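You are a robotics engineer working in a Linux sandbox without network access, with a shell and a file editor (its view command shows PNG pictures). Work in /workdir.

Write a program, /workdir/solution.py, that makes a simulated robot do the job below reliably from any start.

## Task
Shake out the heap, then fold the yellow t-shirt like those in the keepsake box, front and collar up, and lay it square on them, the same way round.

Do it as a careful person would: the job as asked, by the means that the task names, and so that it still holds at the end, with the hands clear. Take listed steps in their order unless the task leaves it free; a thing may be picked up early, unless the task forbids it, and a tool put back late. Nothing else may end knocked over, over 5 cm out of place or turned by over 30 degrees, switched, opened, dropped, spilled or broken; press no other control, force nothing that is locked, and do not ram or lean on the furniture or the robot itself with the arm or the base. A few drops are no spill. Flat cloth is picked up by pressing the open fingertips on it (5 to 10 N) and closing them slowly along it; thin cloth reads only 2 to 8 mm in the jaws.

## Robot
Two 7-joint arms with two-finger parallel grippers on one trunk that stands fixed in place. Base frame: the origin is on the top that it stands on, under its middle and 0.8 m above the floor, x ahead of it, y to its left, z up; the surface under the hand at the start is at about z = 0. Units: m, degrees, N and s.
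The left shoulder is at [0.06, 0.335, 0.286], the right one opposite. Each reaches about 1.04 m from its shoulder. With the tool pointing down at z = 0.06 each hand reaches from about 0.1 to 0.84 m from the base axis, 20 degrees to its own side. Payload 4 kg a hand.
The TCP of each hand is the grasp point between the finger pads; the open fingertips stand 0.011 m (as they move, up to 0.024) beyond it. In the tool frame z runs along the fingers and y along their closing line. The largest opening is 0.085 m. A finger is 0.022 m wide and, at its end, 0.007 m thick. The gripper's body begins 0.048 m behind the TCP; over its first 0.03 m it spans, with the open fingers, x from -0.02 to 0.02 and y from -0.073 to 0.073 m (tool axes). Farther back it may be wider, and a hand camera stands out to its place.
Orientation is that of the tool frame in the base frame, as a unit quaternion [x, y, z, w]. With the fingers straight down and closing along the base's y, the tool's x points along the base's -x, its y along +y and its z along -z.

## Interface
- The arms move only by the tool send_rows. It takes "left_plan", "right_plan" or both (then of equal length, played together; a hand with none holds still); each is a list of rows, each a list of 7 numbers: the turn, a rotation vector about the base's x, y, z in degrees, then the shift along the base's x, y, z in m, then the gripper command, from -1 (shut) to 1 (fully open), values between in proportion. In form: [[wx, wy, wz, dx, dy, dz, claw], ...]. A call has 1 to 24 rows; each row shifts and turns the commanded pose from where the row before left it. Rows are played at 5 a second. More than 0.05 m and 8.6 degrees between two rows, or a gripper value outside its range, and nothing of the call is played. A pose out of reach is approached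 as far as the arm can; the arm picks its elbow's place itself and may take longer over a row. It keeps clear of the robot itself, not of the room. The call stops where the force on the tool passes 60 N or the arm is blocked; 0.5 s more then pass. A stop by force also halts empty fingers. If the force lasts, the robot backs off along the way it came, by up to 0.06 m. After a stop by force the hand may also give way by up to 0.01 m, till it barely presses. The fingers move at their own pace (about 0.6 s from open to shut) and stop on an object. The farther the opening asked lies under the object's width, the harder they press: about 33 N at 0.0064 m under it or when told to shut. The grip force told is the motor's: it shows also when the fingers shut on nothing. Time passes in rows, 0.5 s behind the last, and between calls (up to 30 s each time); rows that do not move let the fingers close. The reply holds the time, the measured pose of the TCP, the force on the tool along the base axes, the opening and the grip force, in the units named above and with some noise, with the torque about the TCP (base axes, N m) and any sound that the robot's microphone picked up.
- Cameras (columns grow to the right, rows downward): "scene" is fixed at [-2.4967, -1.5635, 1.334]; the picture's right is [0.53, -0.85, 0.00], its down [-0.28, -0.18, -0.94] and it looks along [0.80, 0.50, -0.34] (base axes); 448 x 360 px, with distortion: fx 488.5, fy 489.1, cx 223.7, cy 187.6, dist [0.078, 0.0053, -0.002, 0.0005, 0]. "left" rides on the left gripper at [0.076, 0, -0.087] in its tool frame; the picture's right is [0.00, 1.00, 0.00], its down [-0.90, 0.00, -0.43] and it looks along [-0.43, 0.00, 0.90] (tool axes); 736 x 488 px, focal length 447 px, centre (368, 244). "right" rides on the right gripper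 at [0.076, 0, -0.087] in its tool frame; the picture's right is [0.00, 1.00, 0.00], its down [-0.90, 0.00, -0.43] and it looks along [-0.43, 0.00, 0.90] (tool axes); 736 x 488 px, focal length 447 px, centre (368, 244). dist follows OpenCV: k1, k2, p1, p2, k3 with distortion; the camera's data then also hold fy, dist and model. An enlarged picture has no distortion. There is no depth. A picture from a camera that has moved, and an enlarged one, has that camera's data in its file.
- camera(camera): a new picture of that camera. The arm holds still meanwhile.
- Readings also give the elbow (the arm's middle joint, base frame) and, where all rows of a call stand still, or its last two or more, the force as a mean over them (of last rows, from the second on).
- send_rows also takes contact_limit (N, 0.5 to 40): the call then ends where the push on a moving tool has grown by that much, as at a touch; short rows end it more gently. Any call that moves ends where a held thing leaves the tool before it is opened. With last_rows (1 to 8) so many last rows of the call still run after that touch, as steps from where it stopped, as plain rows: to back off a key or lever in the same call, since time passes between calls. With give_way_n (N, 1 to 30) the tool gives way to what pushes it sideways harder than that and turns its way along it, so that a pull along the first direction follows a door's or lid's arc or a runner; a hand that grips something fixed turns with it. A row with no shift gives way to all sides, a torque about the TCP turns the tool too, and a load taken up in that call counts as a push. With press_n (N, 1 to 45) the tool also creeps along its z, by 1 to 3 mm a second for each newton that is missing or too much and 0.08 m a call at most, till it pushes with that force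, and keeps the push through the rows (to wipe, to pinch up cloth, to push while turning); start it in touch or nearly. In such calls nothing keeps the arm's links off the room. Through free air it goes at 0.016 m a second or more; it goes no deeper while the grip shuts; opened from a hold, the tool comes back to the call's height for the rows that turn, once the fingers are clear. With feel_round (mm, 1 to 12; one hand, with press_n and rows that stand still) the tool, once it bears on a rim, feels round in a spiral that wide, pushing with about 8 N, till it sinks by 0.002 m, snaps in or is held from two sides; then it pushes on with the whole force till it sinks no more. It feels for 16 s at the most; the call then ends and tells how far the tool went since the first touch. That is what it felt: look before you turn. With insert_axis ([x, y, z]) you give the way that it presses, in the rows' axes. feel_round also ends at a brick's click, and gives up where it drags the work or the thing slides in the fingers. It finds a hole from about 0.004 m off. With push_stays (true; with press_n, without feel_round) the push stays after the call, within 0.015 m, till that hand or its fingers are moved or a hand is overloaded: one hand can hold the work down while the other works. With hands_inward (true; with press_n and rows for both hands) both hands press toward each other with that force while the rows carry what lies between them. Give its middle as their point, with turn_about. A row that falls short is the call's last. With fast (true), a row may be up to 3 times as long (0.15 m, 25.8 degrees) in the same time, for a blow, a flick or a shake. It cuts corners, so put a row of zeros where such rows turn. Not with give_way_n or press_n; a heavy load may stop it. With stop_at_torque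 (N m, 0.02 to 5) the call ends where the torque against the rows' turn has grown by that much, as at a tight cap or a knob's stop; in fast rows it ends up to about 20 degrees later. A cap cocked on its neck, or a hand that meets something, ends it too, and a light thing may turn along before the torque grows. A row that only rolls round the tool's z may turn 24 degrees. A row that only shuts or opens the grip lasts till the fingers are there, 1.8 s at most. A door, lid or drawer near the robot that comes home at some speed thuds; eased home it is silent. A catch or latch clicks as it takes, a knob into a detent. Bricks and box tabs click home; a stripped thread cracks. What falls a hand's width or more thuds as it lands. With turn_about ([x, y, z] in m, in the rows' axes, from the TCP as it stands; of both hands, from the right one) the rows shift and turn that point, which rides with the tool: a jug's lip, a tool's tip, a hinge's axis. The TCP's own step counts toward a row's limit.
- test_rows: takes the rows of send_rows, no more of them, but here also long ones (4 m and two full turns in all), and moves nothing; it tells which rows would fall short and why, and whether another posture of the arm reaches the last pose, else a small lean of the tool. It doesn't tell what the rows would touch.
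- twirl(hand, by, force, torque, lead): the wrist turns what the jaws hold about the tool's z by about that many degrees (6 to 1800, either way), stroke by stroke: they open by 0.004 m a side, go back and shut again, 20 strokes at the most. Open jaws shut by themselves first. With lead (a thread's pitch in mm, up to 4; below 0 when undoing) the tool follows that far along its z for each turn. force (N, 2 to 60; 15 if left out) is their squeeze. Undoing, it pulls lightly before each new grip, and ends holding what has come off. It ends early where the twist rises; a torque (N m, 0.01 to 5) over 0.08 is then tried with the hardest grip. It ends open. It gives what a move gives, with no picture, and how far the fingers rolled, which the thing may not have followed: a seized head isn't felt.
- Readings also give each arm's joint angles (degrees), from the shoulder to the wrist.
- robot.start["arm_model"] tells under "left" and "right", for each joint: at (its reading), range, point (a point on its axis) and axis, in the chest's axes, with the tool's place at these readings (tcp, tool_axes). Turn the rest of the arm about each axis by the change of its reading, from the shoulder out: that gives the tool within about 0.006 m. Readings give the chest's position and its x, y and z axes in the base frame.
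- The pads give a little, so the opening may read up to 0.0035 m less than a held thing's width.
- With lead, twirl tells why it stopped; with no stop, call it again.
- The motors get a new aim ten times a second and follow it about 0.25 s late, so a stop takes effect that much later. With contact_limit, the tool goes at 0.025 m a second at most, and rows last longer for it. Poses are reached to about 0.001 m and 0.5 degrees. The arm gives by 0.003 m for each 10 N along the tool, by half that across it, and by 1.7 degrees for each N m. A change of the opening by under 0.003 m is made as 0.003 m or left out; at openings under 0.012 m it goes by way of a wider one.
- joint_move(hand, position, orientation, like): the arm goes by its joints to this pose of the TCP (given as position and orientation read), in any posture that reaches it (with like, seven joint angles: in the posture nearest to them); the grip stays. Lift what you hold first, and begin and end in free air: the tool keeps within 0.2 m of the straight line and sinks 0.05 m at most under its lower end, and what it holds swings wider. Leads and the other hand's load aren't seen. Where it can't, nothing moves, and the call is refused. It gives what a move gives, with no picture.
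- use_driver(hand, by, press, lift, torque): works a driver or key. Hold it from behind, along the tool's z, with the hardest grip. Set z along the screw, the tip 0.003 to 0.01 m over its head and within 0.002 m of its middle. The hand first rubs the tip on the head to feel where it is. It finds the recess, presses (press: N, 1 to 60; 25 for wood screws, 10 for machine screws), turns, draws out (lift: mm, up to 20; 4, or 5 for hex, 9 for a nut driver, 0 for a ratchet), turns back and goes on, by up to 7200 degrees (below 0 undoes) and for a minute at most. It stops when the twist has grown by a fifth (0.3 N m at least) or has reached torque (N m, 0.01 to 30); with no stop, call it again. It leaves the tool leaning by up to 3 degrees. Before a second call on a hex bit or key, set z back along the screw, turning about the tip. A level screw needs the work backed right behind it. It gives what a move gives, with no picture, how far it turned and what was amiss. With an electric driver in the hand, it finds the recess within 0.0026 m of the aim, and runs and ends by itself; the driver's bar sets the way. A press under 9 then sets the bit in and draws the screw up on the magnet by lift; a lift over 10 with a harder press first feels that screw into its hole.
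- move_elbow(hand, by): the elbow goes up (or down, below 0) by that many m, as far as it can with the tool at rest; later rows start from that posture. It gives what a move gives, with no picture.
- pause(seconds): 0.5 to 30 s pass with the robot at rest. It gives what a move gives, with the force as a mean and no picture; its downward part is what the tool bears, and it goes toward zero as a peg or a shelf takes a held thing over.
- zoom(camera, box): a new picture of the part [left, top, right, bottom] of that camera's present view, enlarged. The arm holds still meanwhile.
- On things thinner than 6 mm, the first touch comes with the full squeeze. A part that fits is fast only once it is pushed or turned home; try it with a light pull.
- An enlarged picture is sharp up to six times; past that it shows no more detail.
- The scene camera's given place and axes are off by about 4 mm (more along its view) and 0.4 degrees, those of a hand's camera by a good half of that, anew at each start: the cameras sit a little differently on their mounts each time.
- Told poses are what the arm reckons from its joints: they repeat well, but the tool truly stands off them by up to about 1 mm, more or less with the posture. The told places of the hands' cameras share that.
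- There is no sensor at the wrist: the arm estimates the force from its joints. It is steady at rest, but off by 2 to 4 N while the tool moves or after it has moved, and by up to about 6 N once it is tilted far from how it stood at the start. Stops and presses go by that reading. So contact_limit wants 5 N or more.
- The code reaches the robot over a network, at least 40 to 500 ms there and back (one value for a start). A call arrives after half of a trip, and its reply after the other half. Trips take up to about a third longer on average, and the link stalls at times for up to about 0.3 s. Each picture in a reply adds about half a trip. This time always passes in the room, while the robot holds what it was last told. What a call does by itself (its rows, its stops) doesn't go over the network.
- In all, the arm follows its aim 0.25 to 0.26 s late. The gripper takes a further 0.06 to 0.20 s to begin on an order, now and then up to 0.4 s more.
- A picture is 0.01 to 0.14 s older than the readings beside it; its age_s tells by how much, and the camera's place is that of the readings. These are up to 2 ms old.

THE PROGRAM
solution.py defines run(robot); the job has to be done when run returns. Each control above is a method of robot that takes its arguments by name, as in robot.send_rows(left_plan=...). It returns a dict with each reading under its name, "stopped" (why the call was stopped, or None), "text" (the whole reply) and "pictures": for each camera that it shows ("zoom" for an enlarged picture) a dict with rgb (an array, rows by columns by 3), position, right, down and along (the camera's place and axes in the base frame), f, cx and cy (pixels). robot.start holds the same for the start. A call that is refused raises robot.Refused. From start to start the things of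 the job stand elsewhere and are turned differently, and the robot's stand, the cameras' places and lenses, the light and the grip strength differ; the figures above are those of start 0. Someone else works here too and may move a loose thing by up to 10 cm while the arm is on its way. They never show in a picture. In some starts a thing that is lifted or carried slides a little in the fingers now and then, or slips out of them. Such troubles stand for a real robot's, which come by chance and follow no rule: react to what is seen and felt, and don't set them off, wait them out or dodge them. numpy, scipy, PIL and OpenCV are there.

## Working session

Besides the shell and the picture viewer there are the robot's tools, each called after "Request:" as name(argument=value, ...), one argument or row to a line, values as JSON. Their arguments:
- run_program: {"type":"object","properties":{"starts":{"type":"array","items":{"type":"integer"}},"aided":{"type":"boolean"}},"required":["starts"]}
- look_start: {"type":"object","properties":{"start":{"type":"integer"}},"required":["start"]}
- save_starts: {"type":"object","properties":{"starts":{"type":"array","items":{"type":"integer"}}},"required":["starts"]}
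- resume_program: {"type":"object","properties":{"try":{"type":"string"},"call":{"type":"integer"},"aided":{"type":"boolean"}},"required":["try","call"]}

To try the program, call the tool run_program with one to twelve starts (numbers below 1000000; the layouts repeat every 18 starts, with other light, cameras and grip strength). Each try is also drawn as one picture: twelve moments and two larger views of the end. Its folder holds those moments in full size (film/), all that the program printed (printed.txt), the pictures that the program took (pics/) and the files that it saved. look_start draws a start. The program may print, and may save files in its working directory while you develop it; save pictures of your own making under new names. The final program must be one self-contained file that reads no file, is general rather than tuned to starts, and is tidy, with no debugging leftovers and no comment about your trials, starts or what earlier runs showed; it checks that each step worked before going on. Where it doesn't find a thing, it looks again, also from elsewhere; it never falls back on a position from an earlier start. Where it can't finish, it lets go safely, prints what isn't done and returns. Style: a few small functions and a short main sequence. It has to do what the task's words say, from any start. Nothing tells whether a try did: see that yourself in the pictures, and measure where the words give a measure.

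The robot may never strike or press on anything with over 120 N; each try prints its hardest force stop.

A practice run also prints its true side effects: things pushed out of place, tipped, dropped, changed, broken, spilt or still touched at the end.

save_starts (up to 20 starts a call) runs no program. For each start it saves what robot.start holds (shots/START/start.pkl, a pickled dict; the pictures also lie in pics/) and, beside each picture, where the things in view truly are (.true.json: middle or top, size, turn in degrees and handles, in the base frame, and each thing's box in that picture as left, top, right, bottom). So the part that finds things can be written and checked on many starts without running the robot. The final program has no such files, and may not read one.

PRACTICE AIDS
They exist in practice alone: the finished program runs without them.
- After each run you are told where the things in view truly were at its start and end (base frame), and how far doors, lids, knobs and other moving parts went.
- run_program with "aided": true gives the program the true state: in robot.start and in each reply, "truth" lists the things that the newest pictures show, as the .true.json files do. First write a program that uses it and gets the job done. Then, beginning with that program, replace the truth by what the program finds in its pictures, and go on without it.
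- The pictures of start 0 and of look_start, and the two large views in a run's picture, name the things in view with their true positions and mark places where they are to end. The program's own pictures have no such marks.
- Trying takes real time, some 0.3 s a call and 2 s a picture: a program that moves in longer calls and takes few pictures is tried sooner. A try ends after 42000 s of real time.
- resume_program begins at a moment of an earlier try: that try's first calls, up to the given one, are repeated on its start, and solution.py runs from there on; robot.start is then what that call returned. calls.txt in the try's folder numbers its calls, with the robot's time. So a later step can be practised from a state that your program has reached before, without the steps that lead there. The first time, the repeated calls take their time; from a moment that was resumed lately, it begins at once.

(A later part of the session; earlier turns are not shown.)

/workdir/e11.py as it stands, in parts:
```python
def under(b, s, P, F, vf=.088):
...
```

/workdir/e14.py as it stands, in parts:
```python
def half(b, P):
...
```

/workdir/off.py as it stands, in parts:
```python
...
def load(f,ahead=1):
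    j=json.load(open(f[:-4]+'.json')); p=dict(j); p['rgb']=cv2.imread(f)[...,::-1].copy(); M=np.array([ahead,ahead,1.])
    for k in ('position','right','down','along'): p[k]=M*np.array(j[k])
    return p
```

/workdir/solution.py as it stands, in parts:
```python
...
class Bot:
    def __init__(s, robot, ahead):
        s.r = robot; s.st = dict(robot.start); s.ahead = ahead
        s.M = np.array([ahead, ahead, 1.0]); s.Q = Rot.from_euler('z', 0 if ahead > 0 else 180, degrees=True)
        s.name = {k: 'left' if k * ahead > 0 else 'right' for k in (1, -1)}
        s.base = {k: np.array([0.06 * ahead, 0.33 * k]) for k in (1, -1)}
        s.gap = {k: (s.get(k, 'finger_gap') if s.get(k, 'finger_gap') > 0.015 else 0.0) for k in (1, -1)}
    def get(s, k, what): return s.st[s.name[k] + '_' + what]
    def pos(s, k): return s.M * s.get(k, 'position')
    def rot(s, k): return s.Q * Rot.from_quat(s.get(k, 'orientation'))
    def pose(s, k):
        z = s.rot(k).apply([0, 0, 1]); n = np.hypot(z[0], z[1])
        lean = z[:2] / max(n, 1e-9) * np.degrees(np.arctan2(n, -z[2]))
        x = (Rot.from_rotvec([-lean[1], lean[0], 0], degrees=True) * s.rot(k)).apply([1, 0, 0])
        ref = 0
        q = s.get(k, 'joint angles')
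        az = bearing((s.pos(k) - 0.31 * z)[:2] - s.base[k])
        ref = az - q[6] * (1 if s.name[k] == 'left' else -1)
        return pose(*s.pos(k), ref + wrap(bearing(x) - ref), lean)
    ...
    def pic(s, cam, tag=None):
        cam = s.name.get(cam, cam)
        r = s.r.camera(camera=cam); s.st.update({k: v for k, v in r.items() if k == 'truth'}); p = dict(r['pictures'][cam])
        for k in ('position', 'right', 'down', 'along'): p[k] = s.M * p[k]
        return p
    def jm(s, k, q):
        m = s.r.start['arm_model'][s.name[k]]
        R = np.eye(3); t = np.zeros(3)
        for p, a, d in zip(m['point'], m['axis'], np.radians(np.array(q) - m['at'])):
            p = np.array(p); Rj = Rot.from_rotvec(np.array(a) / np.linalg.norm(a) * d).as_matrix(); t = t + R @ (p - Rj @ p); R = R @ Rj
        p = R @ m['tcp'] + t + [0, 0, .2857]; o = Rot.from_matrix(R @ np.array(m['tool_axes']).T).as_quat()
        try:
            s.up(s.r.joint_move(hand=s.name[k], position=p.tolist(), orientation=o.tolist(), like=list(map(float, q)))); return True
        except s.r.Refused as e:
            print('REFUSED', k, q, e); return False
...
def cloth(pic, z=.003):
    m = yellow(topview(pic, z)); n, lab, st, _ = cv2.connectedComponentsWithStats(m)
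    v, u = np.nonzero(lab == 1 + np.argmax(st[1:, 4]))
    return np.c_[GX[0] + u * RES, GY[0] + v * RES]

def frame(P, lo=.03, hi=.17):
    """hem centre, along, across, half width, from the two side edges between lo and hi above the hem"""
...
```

View /workdir/my/a.png

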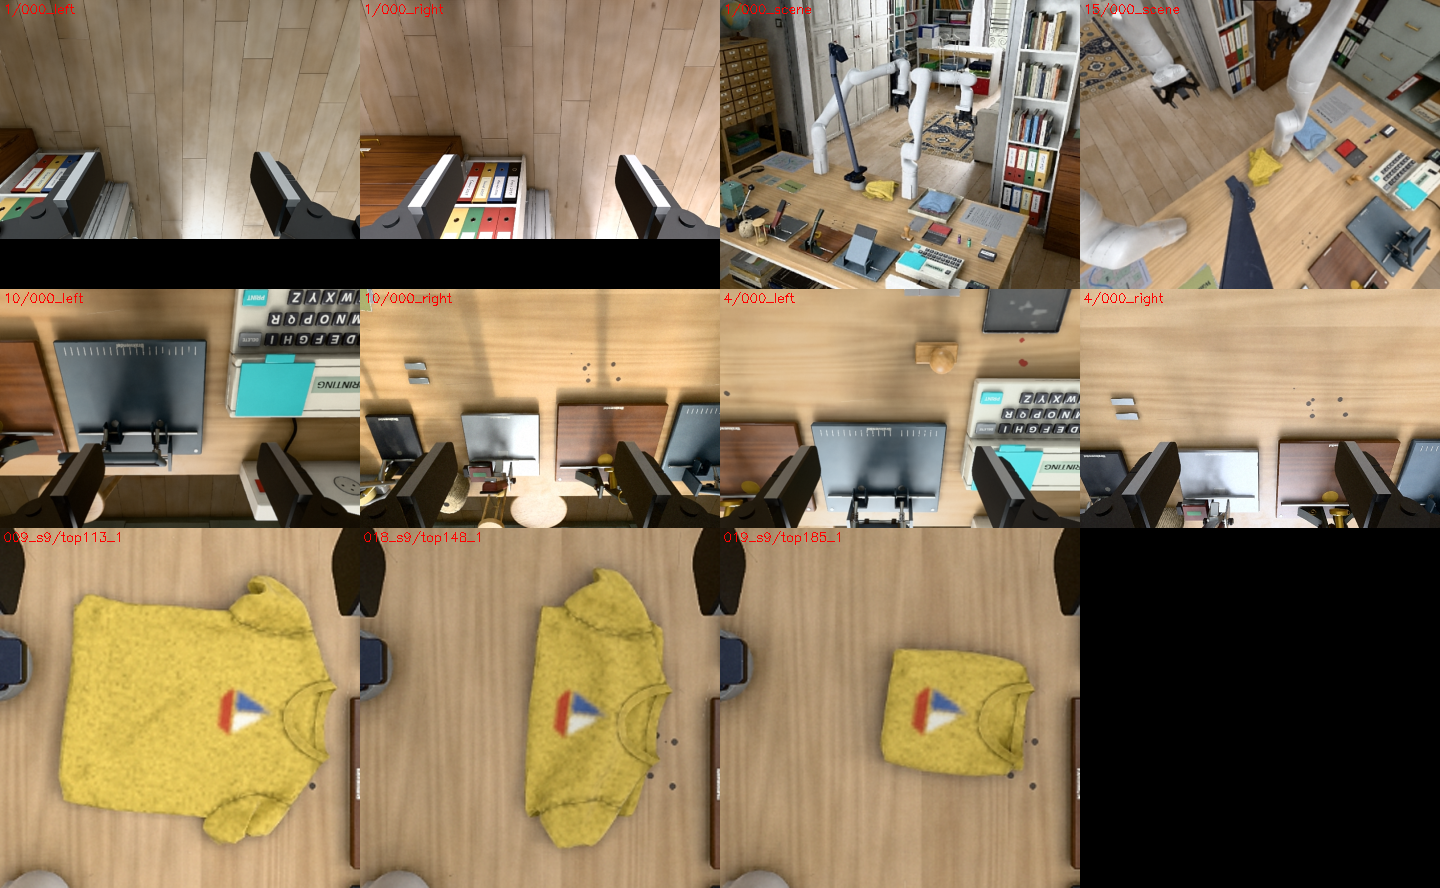

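```bash
cd /workdir
cat > p1_motion.py <<'E'
"""Shake out the yellow t-shirt, fold it like those in the keepsake box and lay it on them.

All places are in the work frame: the base frame, turned half round if need be, so that the box is on
the left (+y) and the free table lies ahead (+x). A pose is [x, y, z, heading, lean x, lean y] of the
shut fingertips: the jaws close square to the heading, and the lean tilts the fingers from straight down.
"""
import cv2
import numpy as np
from scipy.spatial.transform import Rotation

NEAR, FAR = BOTH = (1, -1)      # the arm beside the box and the other one; also the sign of their side
TIP = .0235                     # from the TCP to the shut fingertips
OPEN = .085
HELD = .001                     # the least jaw gap with cloth in it


class Failed(Exception):
    """A step did not work."""


def unit(degrees):
    return np.array([np.cos(np.radians(degrees)), np.sin(np.radians(degrees))])


def bearing(v):
    return np.degrees(np.arctan2(v[1], v[0]))


def wrap(angle, period=360):
    return (angle + period / 2) % period - period / 2


def norm(v):
    return np.linalg.norm(v, axis=-1)


def pose(x, y, z, heading=0., lean=(0., 0.)):
    return np.array([x, y, z, heading, *lean], float)


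def attitude(p):
    return Rotation.from_rotvec([p[5], -p[4], 0], degrees=True) * Rotation.from_euler('xz', [180, p[3]], degrees=True)


def moved(p, up=0., back=0.):
    """The pose raised, and drawn back along the fingers."""
    return np.r_[p[:3] + [0, 0, up] - attitude(p).apply([0, 0, back]), p[3:]]


def eye_pose(eye, heading, pitch=0.):
    """The pose that has the hand's camera at eye, looking down and by pitch toward the heading."""
    p = pose(0, 0, 0, heading, unit(heading) * (25.5 + pitch))
    p[:3] = np.array(eye) - attitude(p).apply([.076, 0, -.087 - TIP])
    return p


# ---------------------------------------------------------------- the arms

class Arms:
    """Both arms and their cameras, in the work frame."""

    def __init__(self, robot):
        self.robot, self.state = robot, dict(robot.start)
        self.face(1)
        self.gap = {k: OPEN for k in BOTH}

    def face(self, ahead):
        self.ahead = ahead
        self.flip = np.array([ahead, ahead, 1.])
        self.name = {k: 'left' if k * ahead > 0 else 'right' for k in BOTH}
        self.shoulder = {k: np.array([.06 * ahead, .33 * k, .286]) for k in BOTH}

    def read(self, k, what):
        return self.state[f'{self.name[k]}_{what}']

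    def holds(self, k):
        return self.gap[k] == 0 and self.read(k, 'finger_gap') > HELD

    def pose(self, k):
        """The present pose, with the heading counted the way the wrist is wound."""
        turn = Rotation.from_matrix(np.diag(self.flip)) * Rotation.from_quat(self.read(k, 'orientation'))
        z = turn.apply([0, 0, 1])
        lean = unit(bearing(z)) * np.degrees(np.arctan2(norm(z[:2]), -z[2]))
        x = (Rotation.from_rotvec([-lean[1], lean[0], 0], degrees=True) * turn).apply([1, 0, 0])
        tip = self.flip * self.read(k, 'position') + TIP * z
        wound = bearing(tip - .33 * z - self.shoulder[k]) - self.read(k, 'joint angles')[6] * k * self.ahead
        return pose(*tip, wound + wrap(bearing(x) - wound), lean)

    def roomy(self, k, p, level_jaws=True):
        """The pose, leaned just enough to keep the wrist away from its own shoulder."""
        p, out = p.copy(), unit(bearing(p[:3] - self.shoulder[k]))
        if level_jaws:
            out = unit(p[3]) * np.sign(unit(p[3]) @ out)
        for _ in range(50):
            if norm(moved(p, back=.33)[:3] - self.shoulder[k]) < .27:
                p[4:] -= out
        return p

    def rows(self, plans, **options):
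        """Play rows of [turn, shift, jaw gap]; return why they were stopped, if they were."""
        for i in range(0, len(next(iter(plans.values()))), 24):
            args = {self.name[k] + '_plan': [[*(self.flip * r[:3]).tolist(), *(self.flip * r[3:6]).tolist(), float(2 * r[6] / OPEN - 1)]
                                             for r in plan[i:i + 24]] for k, plan in plans.items()}
            self.state.update(self.robot.send_rows(**args, **options))
            if self.state['stopped']:
                return self.state['stopped']

    def path(self, *ways, step=.045, sure=True, **options):
        """Move through the given {arm: pose}; if sure, fail unless the last is reached with all that was held."""
        now = {k: self.pose(k) for k in ways[0]}
        plans, held = {k: [] for k in now}, [k for k in BOTH if self.holds(k)]
        for goal in ways:
            change = [(norm((moved(goal[k], back=TIP) - moved(now[k], back=TIP))[:3]), goal[k] - now[k]) for k in now]
            n = int(np.ceil(max(max(far / step, (abs(d[3]) + norm(d[4:])) / 7.5, 1) for far, d in change)))
            for k in now:
                line = [moved(p, back=TIP) for p in np.linspace(now[k], goal[k], n + 1)]
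                plans[k] += [np.r_[(attitude(q) * attitude(p).inv()).as_rotvec(degrees=True), (q - p)[:3], self.gap[k]]
                             for p, q in zip(line, line[1:])]
            now = goal
        stopped = self.rows(plans, **options)
        if sure and not all(self.holds(k) for k in held):
            raise Failed('the shirt slipped out of a hand')
        if sure and max(norm((self.pose(k) - now[k])[:3]) for k in now) > .015:
            raise Failed(f'a move fell short ({stopped or "out of reach"})')

    def shake(self, hands, height, times=2):
        beat = np.zeros((4, 7))
        beat[0, 5], beat[2, 5] = height, -height
        self.rows({k: np.tile(beat, (times, 1)) for k in hands}, fast=True)
        if not all(self.holds(k) for k in hands):
            raise Failed('the shirt was shaken out of a hand')

    def jaws(self, hands, gap, n=5, on_top=False):
        """Bring the jaws to gap over n rows; on_top keeps the fingertips at their level meanwhile."""
        plans = {}
        for k in hands:
            gaps = np.r_[np.linspace(self.gap[k], gap, n + 1), gap]
            rise = np.diff([tip_drop(self.pose(k), g) * on_top for g in gaps])
            rock = [1.2 * (-1) ** i * (i < n // 2 * 2) for i in range(n + 1)]       # rows that move keep their pace
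            plans[k] = [np.array([0, 0, w, 0, 0, dz, g]) for w, dz, g in zip(rock, rise, gaps[1:])]
            self.gap[k] = gap
        self.rows(plans)

    def look(self, k):
        picture = dict(self.robot.camera(camera=self.name[k])['pictures'][self.name[k]])
        for key in ('position', 'right', 'down', 'along'):
            picture[key] = self.flip * picture[key]
        return picture

    def posture(self, k, angles):
        """Go to these joint angles."""
        model = self.robot.start['arm_model'][self.name[k]]
        turn, shift = Rotation.identity(), np.array(self.robot.start['chest position'])
        for point, axis, by in zip(model['point'], model['axis'], np.subtract(angles, model['at'])):
            joint = Rotation.from_rotvec(np.array(axis) / norm(axis) * by, degrees=True)
            shift, turn = shift + turn.apply(point - joint.apply(point)), turn * joint
        tool = turn * Rotation.from_matrix(np.transpose(model['tool_axes']))
        self.state.update(self.robot.joint_move(hand=self.name[k], position=(turn.apply(model['tcp']) + shift).tolist(),
                                                orientation=tool.as_quat().tolist(), like=[float(a) for a in angles]))


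def tip_drop(p, gap):
    """How far the lowest edge of the fingers lies below the pose's point at this jaw gap."""
    z = .024 - .013 * (gap / OPEN) ** 2.2 - TIP
    return -attitude(p).apply([[x, y, z] for x in (-.011, .011) for y in (-gap / 2 - .004, gap / 2 + .004)])[:, 2].min()


def pinch(arms, spots, gap, least=None):
    """Press the open fingertips on the cloth at these poses and shut them along it, until each has enough of it."""
    arms.gap.update({k: gap for k in spots})
    arms.path({k: np.r_[p[:2] + .3 * (arms.pose(k) - p)[:2], .14, p[3:]] for k, p in spots.items()},
              {k: moved(p, .04) for k, p in spots.items()})
    for sink in (.001, .0022, .003):
        arms.path(*[{k: moved(p, tip_drop(p, gap) + up) for k, p in spots.items()} for up in (.008, -sink)])
        arms.jaws(spots, 0, 6, on_top=True)
        spots = {k: p for k, p in spots.items() if arms.read(k, 'finger_gap') < (least[k] if least else HELD)}
        if not spots:
            return
        arms.path({k: moved(arms.pose(k), .003) for k in spots}, sure=False)
        arms.jaws(spots, gap + .004, 2, on_top=True)
    raise Failed('the fingers did not get hold of the cloth')


def release(arms, hands, gap=.028):
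    """Open a little and draw the fingers off the cloth."""
    here = {k: arms.pose(k) for k in hands}
    arms.gap.update({k: gap for k in hands})
    steps = ((0, .001), (0, .002), (0, .003), (.002, .014), (.005, .035), (.04, .08))
    arms.path(*[{k: moved(p, up, back) for k, p in here.items()} for up, back in steps], step=.03, sure=False)


def ready(arms):
    arms.path({k: arms.roomy(k, pose(.34, .24 * k, .24, 0), False) for k in BOTH})
E
cat > dev.py <<'E'

# ---- development hooks
import time as _time
_f = open('log.txt', 'w'); _t0 = _time.time()
def print(*a):
    _f.write('[%4.0f] ' % (_time.time() - _t0) + ' '.join(map(str, a)) + '\n'); _f.flush()
np.set_printoptions(precision=3, suppress=True, linewidth=200)
def show(s, tag=''):
    print(tag, 't', s.state['t'], *[f"{k:+d}:{s.pose(k)[:3]}{s.pose(k)[3:].round().astype(int)} F{s.flip*s.read(k,'contact_force')} gap{s.read(k,'finger_gap')} q{np.round(s.read(k,'joint angles')).astype(int).tolist()}".replace('  ',' ') for k in BOTH])
_path = Arms.path
def _p(s, *ways, **kw):
    import sys
    fr = sys._getframe(1); tag = '%s:%d' % (fr.f_code.co_name, fr.f_lineno)
    try:
        _path(s, *ways, **kw); show(s, tag + (' STOP ' + str(s.state['stopped']) if s.state['stopped'] else ''))
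    except Failed as e:
        show(s, tag + ' FAILED ' + str(e)); print('   goal', ways[-1], [l for l in s.state['text'].split('\n') if not l.startswith(('left_', 'right_', 't:', 'chest'))])
        if not globals().get('DRY'): raise
Arms.path = _p
E
cat > mk2.sh <<'E'
#!/bin/bash
cat p1_motion.py p2_vision.py p3_steps.py > solution.py
if [ -n "$1" ]; then cat dev.py "$@" >> solution.py; fi
python3 -c "import ast;ast.parse(open('solution.py').read())"
E
python3 - <<'E'
import pickle
s=pickle.load(open('/workdir/shots/0/start.pkl','rb')); print(list(s.keys())); print(s['chest position'])
E
for s in $(seq 0 17); do python3 - <<E
import json,glob
t=json.load(open(glob.glob('/workdir/shots/$s/pics/*scene.true.json')[0]))['things']
print($s,[(x['name'][:14],x['centre'],x.get('yaw')) for x in t if any(w in x['name'] for w in ('shirt','keepsake','pile'))])
E
done
```

```text
['stopped', 'text', 't', 'left_position', 'left_orientation', 'left_contact_force', 'left_moment', 'left_finger_gap', 'left_grip_force', 'left_joint angles', 'left_elbow', 'right_position', 'right_orientation', 'right_contact_force', 'right_moment', 'right_finger_gap', 'right_grip_force', 'right_joint angles', 'right_elbow', 'chest position', 'chest axes', 'pictures', 'arm_model']
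[0.0001, -0.0, 0.2857]
0 [('small yellow t', [0.089, 0.173, 0.023], None)]
1 [('small yellow t', [0.011, -0.164, 0.023], None)]
2 [('small yellow t', [-0.03, -0.184, 0.023], None)]
3 [('small yellow t', [-0.009, -0.164, 0.023], None)]
4 [('small yellow t', [0.129, 0.103, 0.023], None)]
5 [('small yellow t', [0.103, 0.176, 0.023], None)]
6 [('small yellow t', [0.072, 0.167, 0.023], None)]
7 [('small yellow t', [-0.018, -0.174, 0.023], None)]
8 [('small yellow t', [0.123, 0.156, 0.023], None)]
9 [('small yellow t', [0.079, 0.144, 0.023], None)]
10 [('small yellow t', [0.077, 0.163, 0.023], None)]
11 [('small yellow t', [-0.037, -0.163, 0.023], None)]
12 [('small yellow t', [0.106, 0.168, 0.023], None)]
13 [('small yellow t', [0.124, 0.188, 0.023], None)]
14 [('small yellow t', [0.054, -0.177, 0.023], None)]
15 [('small yellow t', [0.042, -0.176, 0.023], None), ('folded blue t-', [0.021, -0.526, 0.034], 91.0), ('folded pink t-', [0.025, -0.519, 0.014], 89.0)]
16 [('small yellow t', [0.14, 0.136, 0.023], None)]
17 [('small yellow t', [0.126, 0.149, 0.023], None)]
```

```bash
cd /workdir && echo > p2_vision.py && cat > p3_steps.py <<'E'


# ---------------------------------------------------------------- getting about

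def turn_round(arms):
    """Swing both arms up over their shoulders to the table behind the robot."""
    arms.face(-1)
    for k in BOTH:
        for angles in ([0, 0, 0, 40, 0, 40, 0], [0, 0, -90, 30, 0, 40, 0], [0, 0, -160, 40, 0, 60, 0], [0, -15, -160, 90, 0, 75, 0]):
            arms.posture(k, angles)
    ready(arms)


def beside(arms, k):
    """A high place from where the hand can pass round the outside of its own shoulder."""
    return pose(arms.shoulder[k][0] + .24, .48 * k, .36, 0)


def overview(arms, x=.26):
    """Take both hands out of the way and look down on the work area."""
    arms.gap = {k: OPEN for k in BOTH}
    up = {k: moved(arms.pose(k), max(0, .11 - arms.pose(k)[2])) for k in BOTH}
    arms.path(up, {FAR: eye_pose([x, .07, .62], 90), NEAR: pose(arms.shoulder[NEAR][0] + .3, .46, .23, 0)})
    return arms.look(FAR)


def carry(arms, hands, way, step=.03):
    """Take both hands through the places of the way; hands(*place) gives their poses."""
    arms.path(*[hands(*place) for place in way], step=step)


# ---------------------------------------------------------------- the steps

def lay_by_hem(arms, hem, limit):
    """Lift the shirt by both hem corners, shake it and draw it out flat with the collar far."""
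    inset = hem.width / 2 - .032
    pinch(arms, {k: arms.roomy(k, pose(*hem.at(.014, k * inset), 0, hem.turn, -10 * unit(hem.turn))) for k in BOTH}, .03)
    end = np.clip(limit - .345, .09, .135)

    def hands(x, z, lean):
        return {k: arms.roomy(k, pose(x, .03 + k * (inset + .006), z, 0, (lean, 0))) for k in BOTH}
    carry(arms, hands, [(end + .1, .13, -10), (.3, .38, -10)], .045)
    arms.shake(BOTH, .05)
    carry(arms, hands, [(end + .345, .36, 0)], .04)
    carry(arms, hands, [(end + .315, .32, 0), (end + .175, .2, 0), (end + .03, .05, -10), (end, .008, -15)])
    release(arms, BOTH)


def fold_in_half(arms, shirt, fold, limit):
    """Lift the flat shirt at both side seams, fold from the hem, and lay it down with the lower half underneath."""
    inset = shirt.width / 2 - .016
    target = Frame([min(limit - .19, .28), .06 if arms.ahead > 0 else .16], 0)

    def hands(frame, u, z, pull=.003):
        return {k: arms.roomy(k, pose(*frame.at(u, k * (inset + pull)), z, frame.turn - 90 * k), False) for k in BOTH}
    pinch(arms, hands(shirt, fold, 0, 0), .03)
    carry(arms, hands, [(shirt, fold + .02, .027), (shirt, fold + .07, .1), (shirt, fold + .12, .215), (target, .17, .215)], .035)
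    carry(arms, hands, [(target, .17, .197), (target, .145, .162), (target, .05, .052), (target, .015, .023), (target, 0, .009)], .035)
    release(arms, BOTH)


def lay_on_pile(arms, half, shoulder, pile):
    """Pinch up the line of one side fold, carry the shirt to the pile, and lay it in an S that folds both sides under."""
    edge = pile.width / 2
    line, ends = .007 - edge, {NEAR: .014, FAR: shoulder - .018}
    span, middle = ends[FAR] - ends[NEAR] + .005, (ends[NEAR] + ends[FAR]) / 2
    pinch(arms, {k: pose(*half.at(ends[k], line), 0, half.turn, 8 * k * unit(half.turn)) for k in BOTH}, .04, {NEAR: .004, FAR: .0058})

    def hands(at, z, turn, toward, lean):
        near = pose(*(at - unit(turn) * span / 2), z, turn, unit(turn) * 8)
        while norm(moved(near, back=.33)[:3] - arms.shoulder[NEAR]) < .275:
            near[4:] += unit(turn)
        far = pose(*(at + unit(turn) * span / 2 - unit(toward) * .004 * np.sin(np.radians(lean))), z, turn, unit(toward) * lean)
        return {NEAR: near, FAR: far}

    def over(v, z, toward, lean, u=0.):
        return pile.at(middle - half.length / 2 + .004 + u, v), pile.top + z, pile.turn, toward, lean
    column = arms.shoulder[NEAR][:2]
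    route = [(half.at(middle, line + .012), .027, half.turn, 180, 8), (half.at(middle, line + .03), .33, half.turn, 130, 30),
             (column + [.27, -.05], .385, 0, 100, 60), (column + [.19, .15], .385, 0, 102, 75),
             over(-.01, .335, 112, 75, .1), over(-.06, .315, 122, 75)]
    carry(arms, hands, route, .045)
    carry(arms, hands, [over(-.04, .284, 120, 76), over(edge + .008, edge + .054, 108, 85)])
    carry(arms, hands, [over(edge - .015, edge + .05, 110, 82), over(.04, .11, 114, 76), over(-.025, .044, 122, 62),
                        over(.038 - edge, .025, 128, 55), over(.028 - edge, .015, 130, 52)])
    release(arms, BOTH)
    arms.path({FAR: pose(column[0] + .26, .15, .25, 0, (0, 30)), NEAR: pile_view(pile, 0)})


def pile_view(pile, side):
    return eye_pose([*(pile.origin + [-.04, .03 + side]), .45], 0)
E
cat > d1.py <<'E'
DRY = True
class Frame:
    def __init__(s, origin, turn, width=0., length=0., top=0.):
        s.origin, s.turn, s.width, s.length, s.top = np.array(origin, float), turn, width, length, top
    def at(s, u, v): return s.origin + unit(s.turn) * u + unit(s.turn + 90) * v
Arms.holds = lambda s, k: True
_p2 = Arms.path
def _p3(s, *ways, **kw):
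    _path0 = [{k: np.r_[p[:2], max(p[2], .065 if p[0] < .2 else .01), p[3:]] for k, p in w.items()} for w in ways]
    for w in _path0: _p2(s, w, **kw)
Arms.path = _p3
def pinch(arms, spots, gap, least=None):
    print('PINCH', spots)
    arms.path({k: np.r_[p[:2] + .3 * (arms.pose(k) - p)[:2], .14, p[3:]] for k, p in spots.items()}, spots); arms.jaws(spots, 0, 2)
def run(robot):
    arms = Arms(robot); A = robot.start['left_position'][1] > .3; show(arms, 'start')
    arms.path({k: pose(.38, .33 * k, .33, 0) for k in BOTH}, {k: beside(arms, k) for k in BOTH}, {k: eye_pose([0, .55 * k, .5], 0) for k in BOTH})
    for k in BOTH: arms.look(k)
    arms.path({k: beside(arms, k) for k in BOTH}); ready(arms)
    if not A: turn_round(arms)
    overview(arms)
    bx = .028 if A else -.022
    pile = Frame([bx, .57], 1, .18, .2, .045)
    ready(arms); arms.path({NEAR: beside(arms, NEAR)})
    for side in (-.07, .07):
        arms.path({NEAR: pile_view(pile, side)}); arms.look(NEAR)
    arms.path({NEAR: beside(arms, NEAR)}); ready(arms)
    limit = bx + .44
    print('HEM'); lay_by_hem(arms, Frame([limit - .295, .03], 0, .285), limit)
    overview(arms); ready(arms)
    print('HALF'); fold_in_half(arms, Frame([limit - .35, .03], 0, .285), .19, limit)
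    ready(arms)
    print('PILE'); lay_on_pile(arms, Frame([min(limit - .19, .28) - .025, .06 if A else .16], 0, .285, .195), .178, pile)
    arms.look(NEAR); arms.path({NEAR: beside(arms, NEAR)}); ready(arms)
E
./mk2.sh d1.py
```

```text
bash: ./mk2.sh: Permission denied
```

Request:
run_program(
  starts=[16,11,3,10,14,6],
)

```text
start 16: the program crashed; ended at 1 s after 1 calls; force stops 0; side effects: none; picture: runs/024_start16/film.png
truly, at the start (base frame, m): small yellow t-shirt middle [0.14, 0.136, 0.023], its own corners (two of the hem, then the upper outer ends) [[0.231, 0.124, 0.002], [0.185, 0.203, 0.015], [0.118, 0.238, 0.011], [0.139, 0.028, 0.001]], the middle of its top edge [0.051, 0.204, 0.015], 24% lying open; label printer z key middle [0.484, 0.65, 0.029], slid to -0.0 (shut 0.0, open 0.003); label printer print key middle [0.484, 0.597, 0.029], slid to -0.0 (shut 0.0, open 0.003); label printer y key middle [0.484, 0.673, 0.029], slid to -0.0 (shut 0.0, open 0.003); label printer r key middle [0.511, 0.628, 0.029], slid to -0.0 (shut 0.0, open 0.003); label printer q key middle [0.511, 0.65, 0.029], slid to -0.0 (shut 0.0, open 0.003); label printer x key middle [0.484, 0.695, 0.029], slid to -0.0 (shut 0.0, open 0.003); label printer p key middle [0.511, 0.673, 0.029], slid to -0.0 (shut 0.0, open 0.003); label printer w key middle [0.484, 0.718, 0.029], slid to -0.0 (shut 0.0, open 0.003); label printer o key middle [0.511, 0.695, 0.029], slid to -0.0 (shut 0.0, open 0.003); label printer i key middle [0.538, 0.628, 0.029], slid to -0.0 (shut 0.0, open 0.003); rubber stamp middle [0.42, 0.51, 0.039], turned 90.0 degrees; label printer h key middle [0.538, 0.65, 0.029], slid to -0.0 (shut 0.0, open 0.003); label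 printer delete key middle [0.538, 0.597, 0.029], slid to -0.0 (shut 0.0, open 0.003); label printer g key middle [0.538, 0.673, 0.029], slid to -0.0 (shut 0.0, open 0.003); label printer n key middle [0.511, 0.718, 0.029], slid to -0.0 (shut 0.0, open 0.003)
truly, at the end (base frame, m): small yellow t-shirt middle [0.14, 0.136, 0.023], its own corners (two of the hem, then the upper outer ends) [[0.231, 0.124, 0.002], [0.185, 0.203, 0.015], [0.118, 0.238, 0.011], [0.139, 0.028, 0.001]], the middle of its top edge [0.051, 0.204, 0.015], 24% lying open; label printer z key middle [0.484, 0.65, 0.029], slid to -0.0 (shut 0.0, open 0.003); label printer print key middle [0.484, 0.597, 0.029], slid to -0.0 (shut 0.0, open 0.003); label printer y key middle [0.484, 0.673, 0.029], slid to -0.0 (shut 0.0, open 0.003); label printer r key middle [0.511, 0.628, 0.029], slid to -0.0 (shut 0.0, open 0.003); label printer q key middle [0.511, 0.65, 0.029], slid to -0.0 (shut 0.0, open 0.003); label printer x key middle [0.484, 0.695, 0.029], slid to -0.0 (shut 0.0, open 0.003); label printer p key middle [0.511, 0.673, 0.029], slid to -0.0 (shut 0.0, open 0.003); label printer w key middle [0.484, 0.718, 0.029], slid to -0.0 (shut 0.0, open 0.003); label printer o key middle [0.511, 0.695, 0.029], slid to -0.0 (shut 0.0, open 0.003); label printer i key middle [0.538, 0.628, 0.029], slid to -0.0 (shut 0.0, open 0.003); rubber stamp middle [0.42, 0.51, 0.039], turned 90.0 degrees; label printer h key middle [0.538, 0.65, 0.029], slid to -0.0 (shut 0.0, open 0.003); label printer delete key middle [0.538, 0.597, 0.029], slid to -0.0 (shut 0.0, open 0.003); label printer g key middle [0.538, 0.673, 0.029], slid to -0.0 (shut 0.0, open 0.003); label printer n key middle [0.511, 0.718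, 0.029], slid to -0.0 (shut 0.0, open 0.003)
truly, parts that move: label printer z key slides from 0 (shut) to 3 (open) mm: -0 at the start, -0 to -0 on the way, -0 at the end; label printer print key slides from 0 (shut) to 3 (open) mm: -0 at the start, -0 to -0 on the way, -0 at the end; label printer y key slides from 0 (shut) to 3 (open) mm: -0 at the start, -0 to -0 on the way, -0 at the end; label printer r key slides from 0 (shut) to 3 (open) mm: -0 at the start, -0 to -0 on the way, -0 at the end; label printer q key slides from 0 (shut) to 3 (open) mm: -0 at the start, -0 to -0 on the way, -0 at the end; label printer x key slides from 0 (shut) to 3 (open) mm: -0 at the start, -0 to -0 on the way, -0 at the end; label printer p key slides from 0 (shut) to 3 (open) mm: -0 at the start, -0 to -0 on the way, -0 at the end; label printer w key slides from 0 (shut) to 3 (open) mm: -0 at the start, -0 to -0 on the way, -0 at the end
Traceback (most recent call last):
  File "solution.py", line 306, in run
    P = cloth(b.pic(-1), .006); o, a, c, hw = base_frame(P); u, v = (P - o) @ a, (P - o) @ c
                                              ~~~~~~~~~~^^^
  File "solution.py", line 265, in base_frame
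    U = np.array([u[abs(v - x) < .004].min() for x in V]); i, j = np.triu_indices(len(V), 4)
                  ~~~~~~~~~~~~~~~~~~~~~~~~^^
ValueError: zero-size array to reduction operation minimum which has no identity

start 11: the program crashed; ended at 0 s after 1 calls; force stops 0; side effects: none; picture: runs/024_start11/film.png
truly, at the start (base frame, m): small yellow t-shirt middle [-0.037, -0.163, 0.023], its own corners (two of the hem, then the upper outer ends) [[-0.114, -0.21, 0.002], [-0.029, -0.243, 0.015], [0.044, -0.229, 0.011], [-0.102, -0.078, 0.001]], the middle of its top edge [0.076, -0.16, 0.015], 24% lying open
truly, at the end (base frame, m): small yellow t-shirt middle [-0.037, -0.163, 0.023], its own corners (two of the hem, then the upper outer ends) [[-0.114, -0.21, 0.002], [-0.029, -0.243, 0.015], [0.044, -0.229, 0.011], [-0.102, -0.078, 0.001]], the middle of its top edge [0.076, -0.16, 0.015], 24% lying open
Traceback (most recent call last):
  File "solution.py", line 306, in run
    P = cloth(b.pic(-1), .006); o, a, c, hw = base_frame(P); u, v = (P - o) @ a, (P - o) @ c
  File "solution.py", line 212, in cloth
    v, u = np.nonzero(lab == 1 + np.argmax(st[1:, 4]))
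                                 ~~~~~~~~~^^^^^^^^^^^
ValueError: attempt to get argmax of an empty sequence

start 3: the program crashed; ended at 0 s after 1 calls; force stops 0; side effects: none; picture: runs/024_start3/film.png
truly, at the start (base frame, m): small yellow t-shirt middle [-0.009, -0.164, 0.023], its own corners (two of the hem, then the upper outer ends) [[-0.083, -0.218, 0.002], [0.005, -0.244, 0.015], [0.077, -0.223, 0.011], [-0.081, -0.085, 0.001]], the middle of its top edge [0.103, -0.153, 0.015], 24% lying open
truly, at the end (base frame, m): small yellow t-shirt middle [-0.009, -0.164, 0.023], its own corners (two of the hem, then the upper outer ends) [[-0.083, -0.218, 0.002], [0.005, -0.244, 0.015], [0.077, -0.223, 0.011], [-0.081, -0.085, 0.001]], the middle of its top edge [0.103, -0.153, 0.015], 24% lying open
Traceback (most recent call last):
  File "solution.py", line 306, in run
    P = cloth(b.pic(-1), .006); o, a, c, hw = base_frame(P); u, v = (P - o) @ a, (P - o) @ c
  File "solution.py", line 212, in cloth
    v, u = np.nonzero(lab == 1 + np.argmax(st[1:, 4]))
                                 ~~~~~~~~~^^^^^^^^^^^
ValueError: attempt to get argmax of an empty sequence

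start 10: the program crashed; ended at 0 s after 1 calls; force stops 0; side effects: none; picture: runs/024_start10/film.png
truly, at the start (base frame, m): small yellow t-shirt middle [0.077, 0.163, 0.023], its own corners (two of the hem, then the upper outer ends) [[0.16, 0.2, 0.002], [0.079, 0.243, 0.015], [0.004, 0.238, 0.011], [0.131, 0.07, 0.001]], the middle of its top edge [-0.035, 0.174, 0.015], 24% lying open; hole punch lever middle [0.638, 0.47, 0.114], turned to -0.0 degrees (shut 0.0, open 48.0); tape lid middle [0.555, 0.684, 0.053], turned to -0.0 degrees (shut 0.0, open 105.0); label printer delete key middle [0.488, 0.647, 0.029], slid to -0.0 (shut 0.0, open 0.003); label printer print key middle [0.434, 0.647, 0.029], slid to -0.0 (shut 0.0, open 0.003); label printer i key middle [0.488, 0.678, 0.029], slid to -0.0 (shut 0.0, open 0.003); label printer r key middle [0.461, 0.678, 0.029], slid to -0.0 (shut 0.0, open 0.003); hole punch middle [0.597, 0.47, 0.034], turned -90.0 degrees; label printer h key middle [0.488, 0.701, 0.029], slid to -0.0 (shut 0.0, open 0.003); label printer q key middle [0.461, 0.701, 0.029], slid to -0.0 (shut 0.0, open 0.003); label printer z key middle [0.434, 0.701, 0.029], slid to -0.0 (shut 0.0, open 0.003); label printer g key middle [0.488, 0.723, 0.029], slid to -0.0 (shut 0.0, open 0.003); label printer p key middle [0.461, 0.723, 0.029], slid to -0.0 (shut 0.0, open 0.003); label printer y key middle [0.434, 0.723, 0.029], slid to -0.0 (shut 0.0, open 0.003); label printer f key middle [0.488, 0.746, 0.029], slid to -0.0 (shut 0.0, open 0.003); label printer o key middle [0.461, 0.746, 0.029], slid to -0.0 (shut 0.0, open 0.003)
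truly, at the end (base frame, m): small yellow t-shirt middle [0.077, 0.163, 0.023], its own corners (two of the hem, then the upper outer ends) [[0.16, 0.2, 0.002], [0.079, 0.243, 0.015], [0.004, 0.238, 0.011], [0.131, 0.07, 0.001]], the middle of its top edge [-0.035, 0.174, 0.015], 24% lying open; hole punch lever middle [0.638, 0.47, 0.114], turned to -0.0 degrees (shut 0.0, open 48.0); tape lid middle [0.555, 0.684, 0.053], turned to -0.0 degrees (shut 0.0, open 105.0); label printer delete key middle [0.488, 0.647, 0.029], slid to -0.0 (shut 0.0, open 0.003); label printer print key middle [0.434, 0.647, 0.029], slid to -0.0 (shut 0.0, open 0.003); label printer i key middle [0.488, 0.678, 0.029], slid to -0.0 (shut 0.0, open 0.003); label printer r key middle [0.461, 0.678, 0.029], slid to -0.0 (shut 0.0, open 0.003); hole punch middle [0.597, 0.47, 0.034], turned -90.0 degrees; label printer h key middle [0.488, 0.701, 0.029], slid to -0.0 (shut 0.0, open 0.003); label printer q key middle [0.461, 0.701, 0.029], slid to -0.0 (shut 0.0, open 0.003); label printer z key middle [0.434, 0.701, 0.029], slid to -0.0 (shut 0.0, open 0.003); label printer g key middle [0.488, 0.723, 0.029], slid to -0.0 (shut 0.0, open 0.003); label printer p key middle [0.461, 0.723, 0.029], slid to -0.0 (shut 0.0, open 0.003); label printer y key middle [0.434, 0.723, 0.029], slid to -0.0 (shut 0.0, open 0.003); label printer f key middle [0.488, 0.746, 0.029], slid to -0.0 (shut 0.0, open 0.003); label printer o key middle [0.461, 0.746, 0.029], slid to -0.0 (shut 0.0, open 0.003)
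truly, parts that move: hole punch lever turns from 0 (shut) to 48 (open) degrees: -0 at the start, -0 to -0 on the way, -0 at the end; tape lid turns from 0 (shut) to 105 (open) degrees: -0 at the start, -0 to -0 on the way, -0 at the end; label printer delete key slides from 0 (shut) to 3 (open) mm: -0 at the start, -0 to -0 on the way, -0 at the end; label printer print key slides from 0 (shut) to 3 (open) mm: -0 at the start, -0 to -0 on the way, -0 at the end; label printer i key slides from 0 (shut) to 3 (open) mm: -0 at the start, -0 to -0 on the way, -0 at the end; label printer r key slides from 0 (shut) to 3 (open) mm: -0 at the start, -0 to -0 on the way, -0 at the end; label printer h key slides from 0 (shut) to 3 (open) mm: -0 at the start, -0 to -0 on the way, -0 at the end; label printer q key slides from 0 (shut) to 3 (open) mm: -0 at the start, -0 to -0 on the way, -0 at the end
Traceback (most recent call last):
  File "solution.py", line 306, in run
    P = cloth(b.pic(-1), .006); o, a, c, hw = base_frame(P); u, v = (P - o) @ a, (P - o) @ c
                                              ~~~~~~~~~~^^^
  File "solution.py", line 265, in base_frame
    U = np.array([u[abs(v - x) < .004].min() for x in V]); i, j = np.triu_indices(len(V), 4)
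                  ~~~~~~~~~~~~~~~~~~~~~~~~^^
ValueError: zero-size array to reduction operation minimum which has no identity

start 14: the program crashed; ended at 1 s after 1 calls; force stops 0; side effects: none; picture: runs/024_start14/film.png
truly, at the start (base frame, m): small yellow t-shirt middle [0.054, -0.177, 0.023], its own corners (two of the hem, then the upper outer ends) [[-0.032, -0.209, 0.002], [0.046, -0.257, 0.015], [0.121, -0.257, 0.011], [0.006, -0.081, 0.001]], the middle of its top edge [0.165, -0.196, 0.015], 24% lying open
truly, at the end (base frame, m): small yellow t-shirt middle [0.054, -0.177, 0.023], its own corners (two of the hem, then the upper outer ends) [[-0.032, -0.209, 0.002], [0.046, -0.257, 0.015], [0.121, -0.257, 0.011], [0.006, -0.081, 0.001]], the middle of its top edge [0.165, -0.196, 0.015], 24% lying open
Traceback (most recent call last):
  File "solution.py", line 306, in run
    P = cloth(b.pic(-1), .006); o, a, c, hw = base_frame(P); u, v = (P - o) @ a, (P - o) @ c
  File "solution.py", line 212, in cloth
    v, u = np.nonzero(lab == 1 + np.argmax(st[1:, 4]))
                                 ~~~~~~~~~^^^^^^^^^^^
ValueError: attempt to get argmax of an empty sequence

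start 6: the program crashed; ended at 0 s after 1 calls; force stops 0; side effects: none; picture: runs/024_start6/film.png
truly, at the start (base frame, m): small yellow t-shirt middle [0.072, 0.167, 0.023], its own corners (two of the hem, then the upper outer ends) [[0.163, 0.173, 0.002], [0.103, 0.242, 0.015], [0.031, 0.263, 0.011], [0.092, 0.062, 0.001]], the middle of its top edge [-0.029, 0.217, 0.015], 24% lying open; rubber stamp middle [0.42, 0.51, 0.039], turned 90.0 degrees; label printer print key middle [0.484, 0.597, 0.029], slid to -0.0 (shut 0.0, open 0.003); label printer z key middle [0.484, 0.65, 0.029], slid to -0.0 (shut 0.0, open 0.003); ink pad middle [0.32, 0.63, 0.008], turned -90.0 degrees; label printer r key middle [0.511, 0.628, 0.029], slid to -0.0 (shut 0.0, open 0.003); label printer y key middle [0.484, 0.673, 0.029], slid to -0.0 (shut 0.0, open 0.003); label printer q key middle [0.511, 0.65, 0.029], slid to -0.0 (shut 0.0, open 0.003); label printer delete key middle [0.538, 0.597, 0.029], slid to -0.0 (shut 0.0, open 0.003); label printer x key middle [0.484, 0.695, 0.029], slid to -0.0 (shut 0.0, open 0.003); loan card middle [0.28, 0.5, 0.001], turned -180.0 degrees; label printer p key middle [0.511, 0.673, 0.029], slid to -0.0 (shut 0.0, open 0.003); label printer i key middle [0.538, 0.628, 0.029], slid to -0.0 (shut 0.0, open 0.003); label printer h key middle [0.538, 0.65, 0.029], slid to -0.0 (shut 0.0, open 0.003); label printer w key middle [0.484, 0.718, 0.029], slid to -0.0 (shut 0.0, open 0.003); label printer o key middle [0.511, 0.695, 0.029], slid to -0.0 (shut 0.0, open 0.003)
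truly, at the end (base frame, m): small yellow t-shirt middle [0.072, 0.167, 0.023], its own corners (two of the hem, then the upper outer ends) [[0.163, 0.173, 0.002], [0.103, 0.242, 0.015], [0.031, 0.263, 0.011], [0.092, 0.062, 0.001]], the middle of its top edge [-0.029, 0.217, 0.015], 24% lying open; rubber stamp middle [0.42, 0.51, 0.039], turned 90.0 degrees; label printer print key middle [0.484, 0.597, 0.029], slid to -0.0 (shut 0.0, open 0.003); label printer z key middle [0.484, 0.65, 0.029], slid to -0.0 (shut 0.0, open 0.003); ink pad middle [0.32, 0.63, 0.008], turned -90.0 degrees; label printer r key middle [0.511, 0.628, 0.029], slid to -0.0 (shut 0.0, open 0.003); label printer y key middle [0.484, 0.673, 0.029], slid to -0.0 (shut 0.0, open 0.003); label printer q key middle [0.511, 0.65, 0.029], slid to -0.0 (shut 0.0, open 0.003); label printer delete key middle [0.538, 0.597, 0.029], slid to -0.0 (shut 0.0, open 0.003); label printer x key middle [0.484, 0.695, 0.029], slid to -0.0 (shut 0.0, open 0.003); loan card middle [0.28, 0.5, 0.001], turned -180.0 degrees; label printer p key middle [0.511, 0.673, 0.029], slid to -0.0 (shut 0.0, open 0.003); label printer i key middle [0.538, 0.628, 0.029], slid to -0.0 (shut 0.0, open 0.003); label printer h key middle [0.538, 0.65, 0.029], slid to -0.0 (shut 0.0, open 0.003); label printer w key middle [0.484, 0.718, 0.029], slid to -0.0 (shut 0.0, open 0.003); label printer o key middle [0.511, 0.695, 0.029], slid to -0.0 (shut 0.0, open 0.003)
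truly, parts that move: label printer print key slides from 0 (shut) to 3 (open) mm: -0 at the start, -0 to -0 on the way, -0 at the end; label printer z key slides from 0 (shut) to 3 (open) mm: -0 at the start, -0 to -0 on the way, -0 at the end; label printer r key slides from 0 (shut) to 3 (open) mm: -0 at the start, -0 to -0 on the way, -0 at the end; label printer y key slides from 0 (shut) to 3 (open) mm: -0 at the start, -0 to -0 on the way, -0 at the end; label printer q key slides from 0 (shut) to 3 (open) mm: -0 at the start, -0 to -0 on the way, -0 at the end; label printer delete key slides from 0 (shut) to 3 (open) mm: -0 at the start, -0 to -0 on the way, -0 at the end; label printer x key slides from 0 (shut) to 3 (open) mm: -0 at the start, -0 to -0 on the way, -0 at the end; label printer p key slides from 0 (shut) to 3 (open) mm: -0 at the start, -0 to -0 on the way, -0 at the end
Traceback (most recent call last):
  File "solution.py", line 306, in run
    P = cloth(b.pic(-1), .006); o, a, c, hw = base_frame(P); u, v = (P - o) @ a, (P - o) @ c
  File "solution.py", line 212, in cloth
    v, u = np.nonzero(lab == 1 + np.argmax(st[1:, 4]))
                                 ~~~~~~~~~^^^^^^^^^^^
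ValueError: attempt to get argmax of an empty sequence
```

```bash
cd /workdir && chmod +x mk2.sh && ./mk2.sh d1.py && tail -3 solution.py
```

```text
    ready(arms)
    print('PILE'); lay_on_pile(arms, Frame([min(limit - .19, .28) - .025, .06 if A else .16], 0, .285, .195), .178, pile)
    arms.look(NEAR); arms.path({NEAR: beside(arms, NEAR)}); ready(arms)
```

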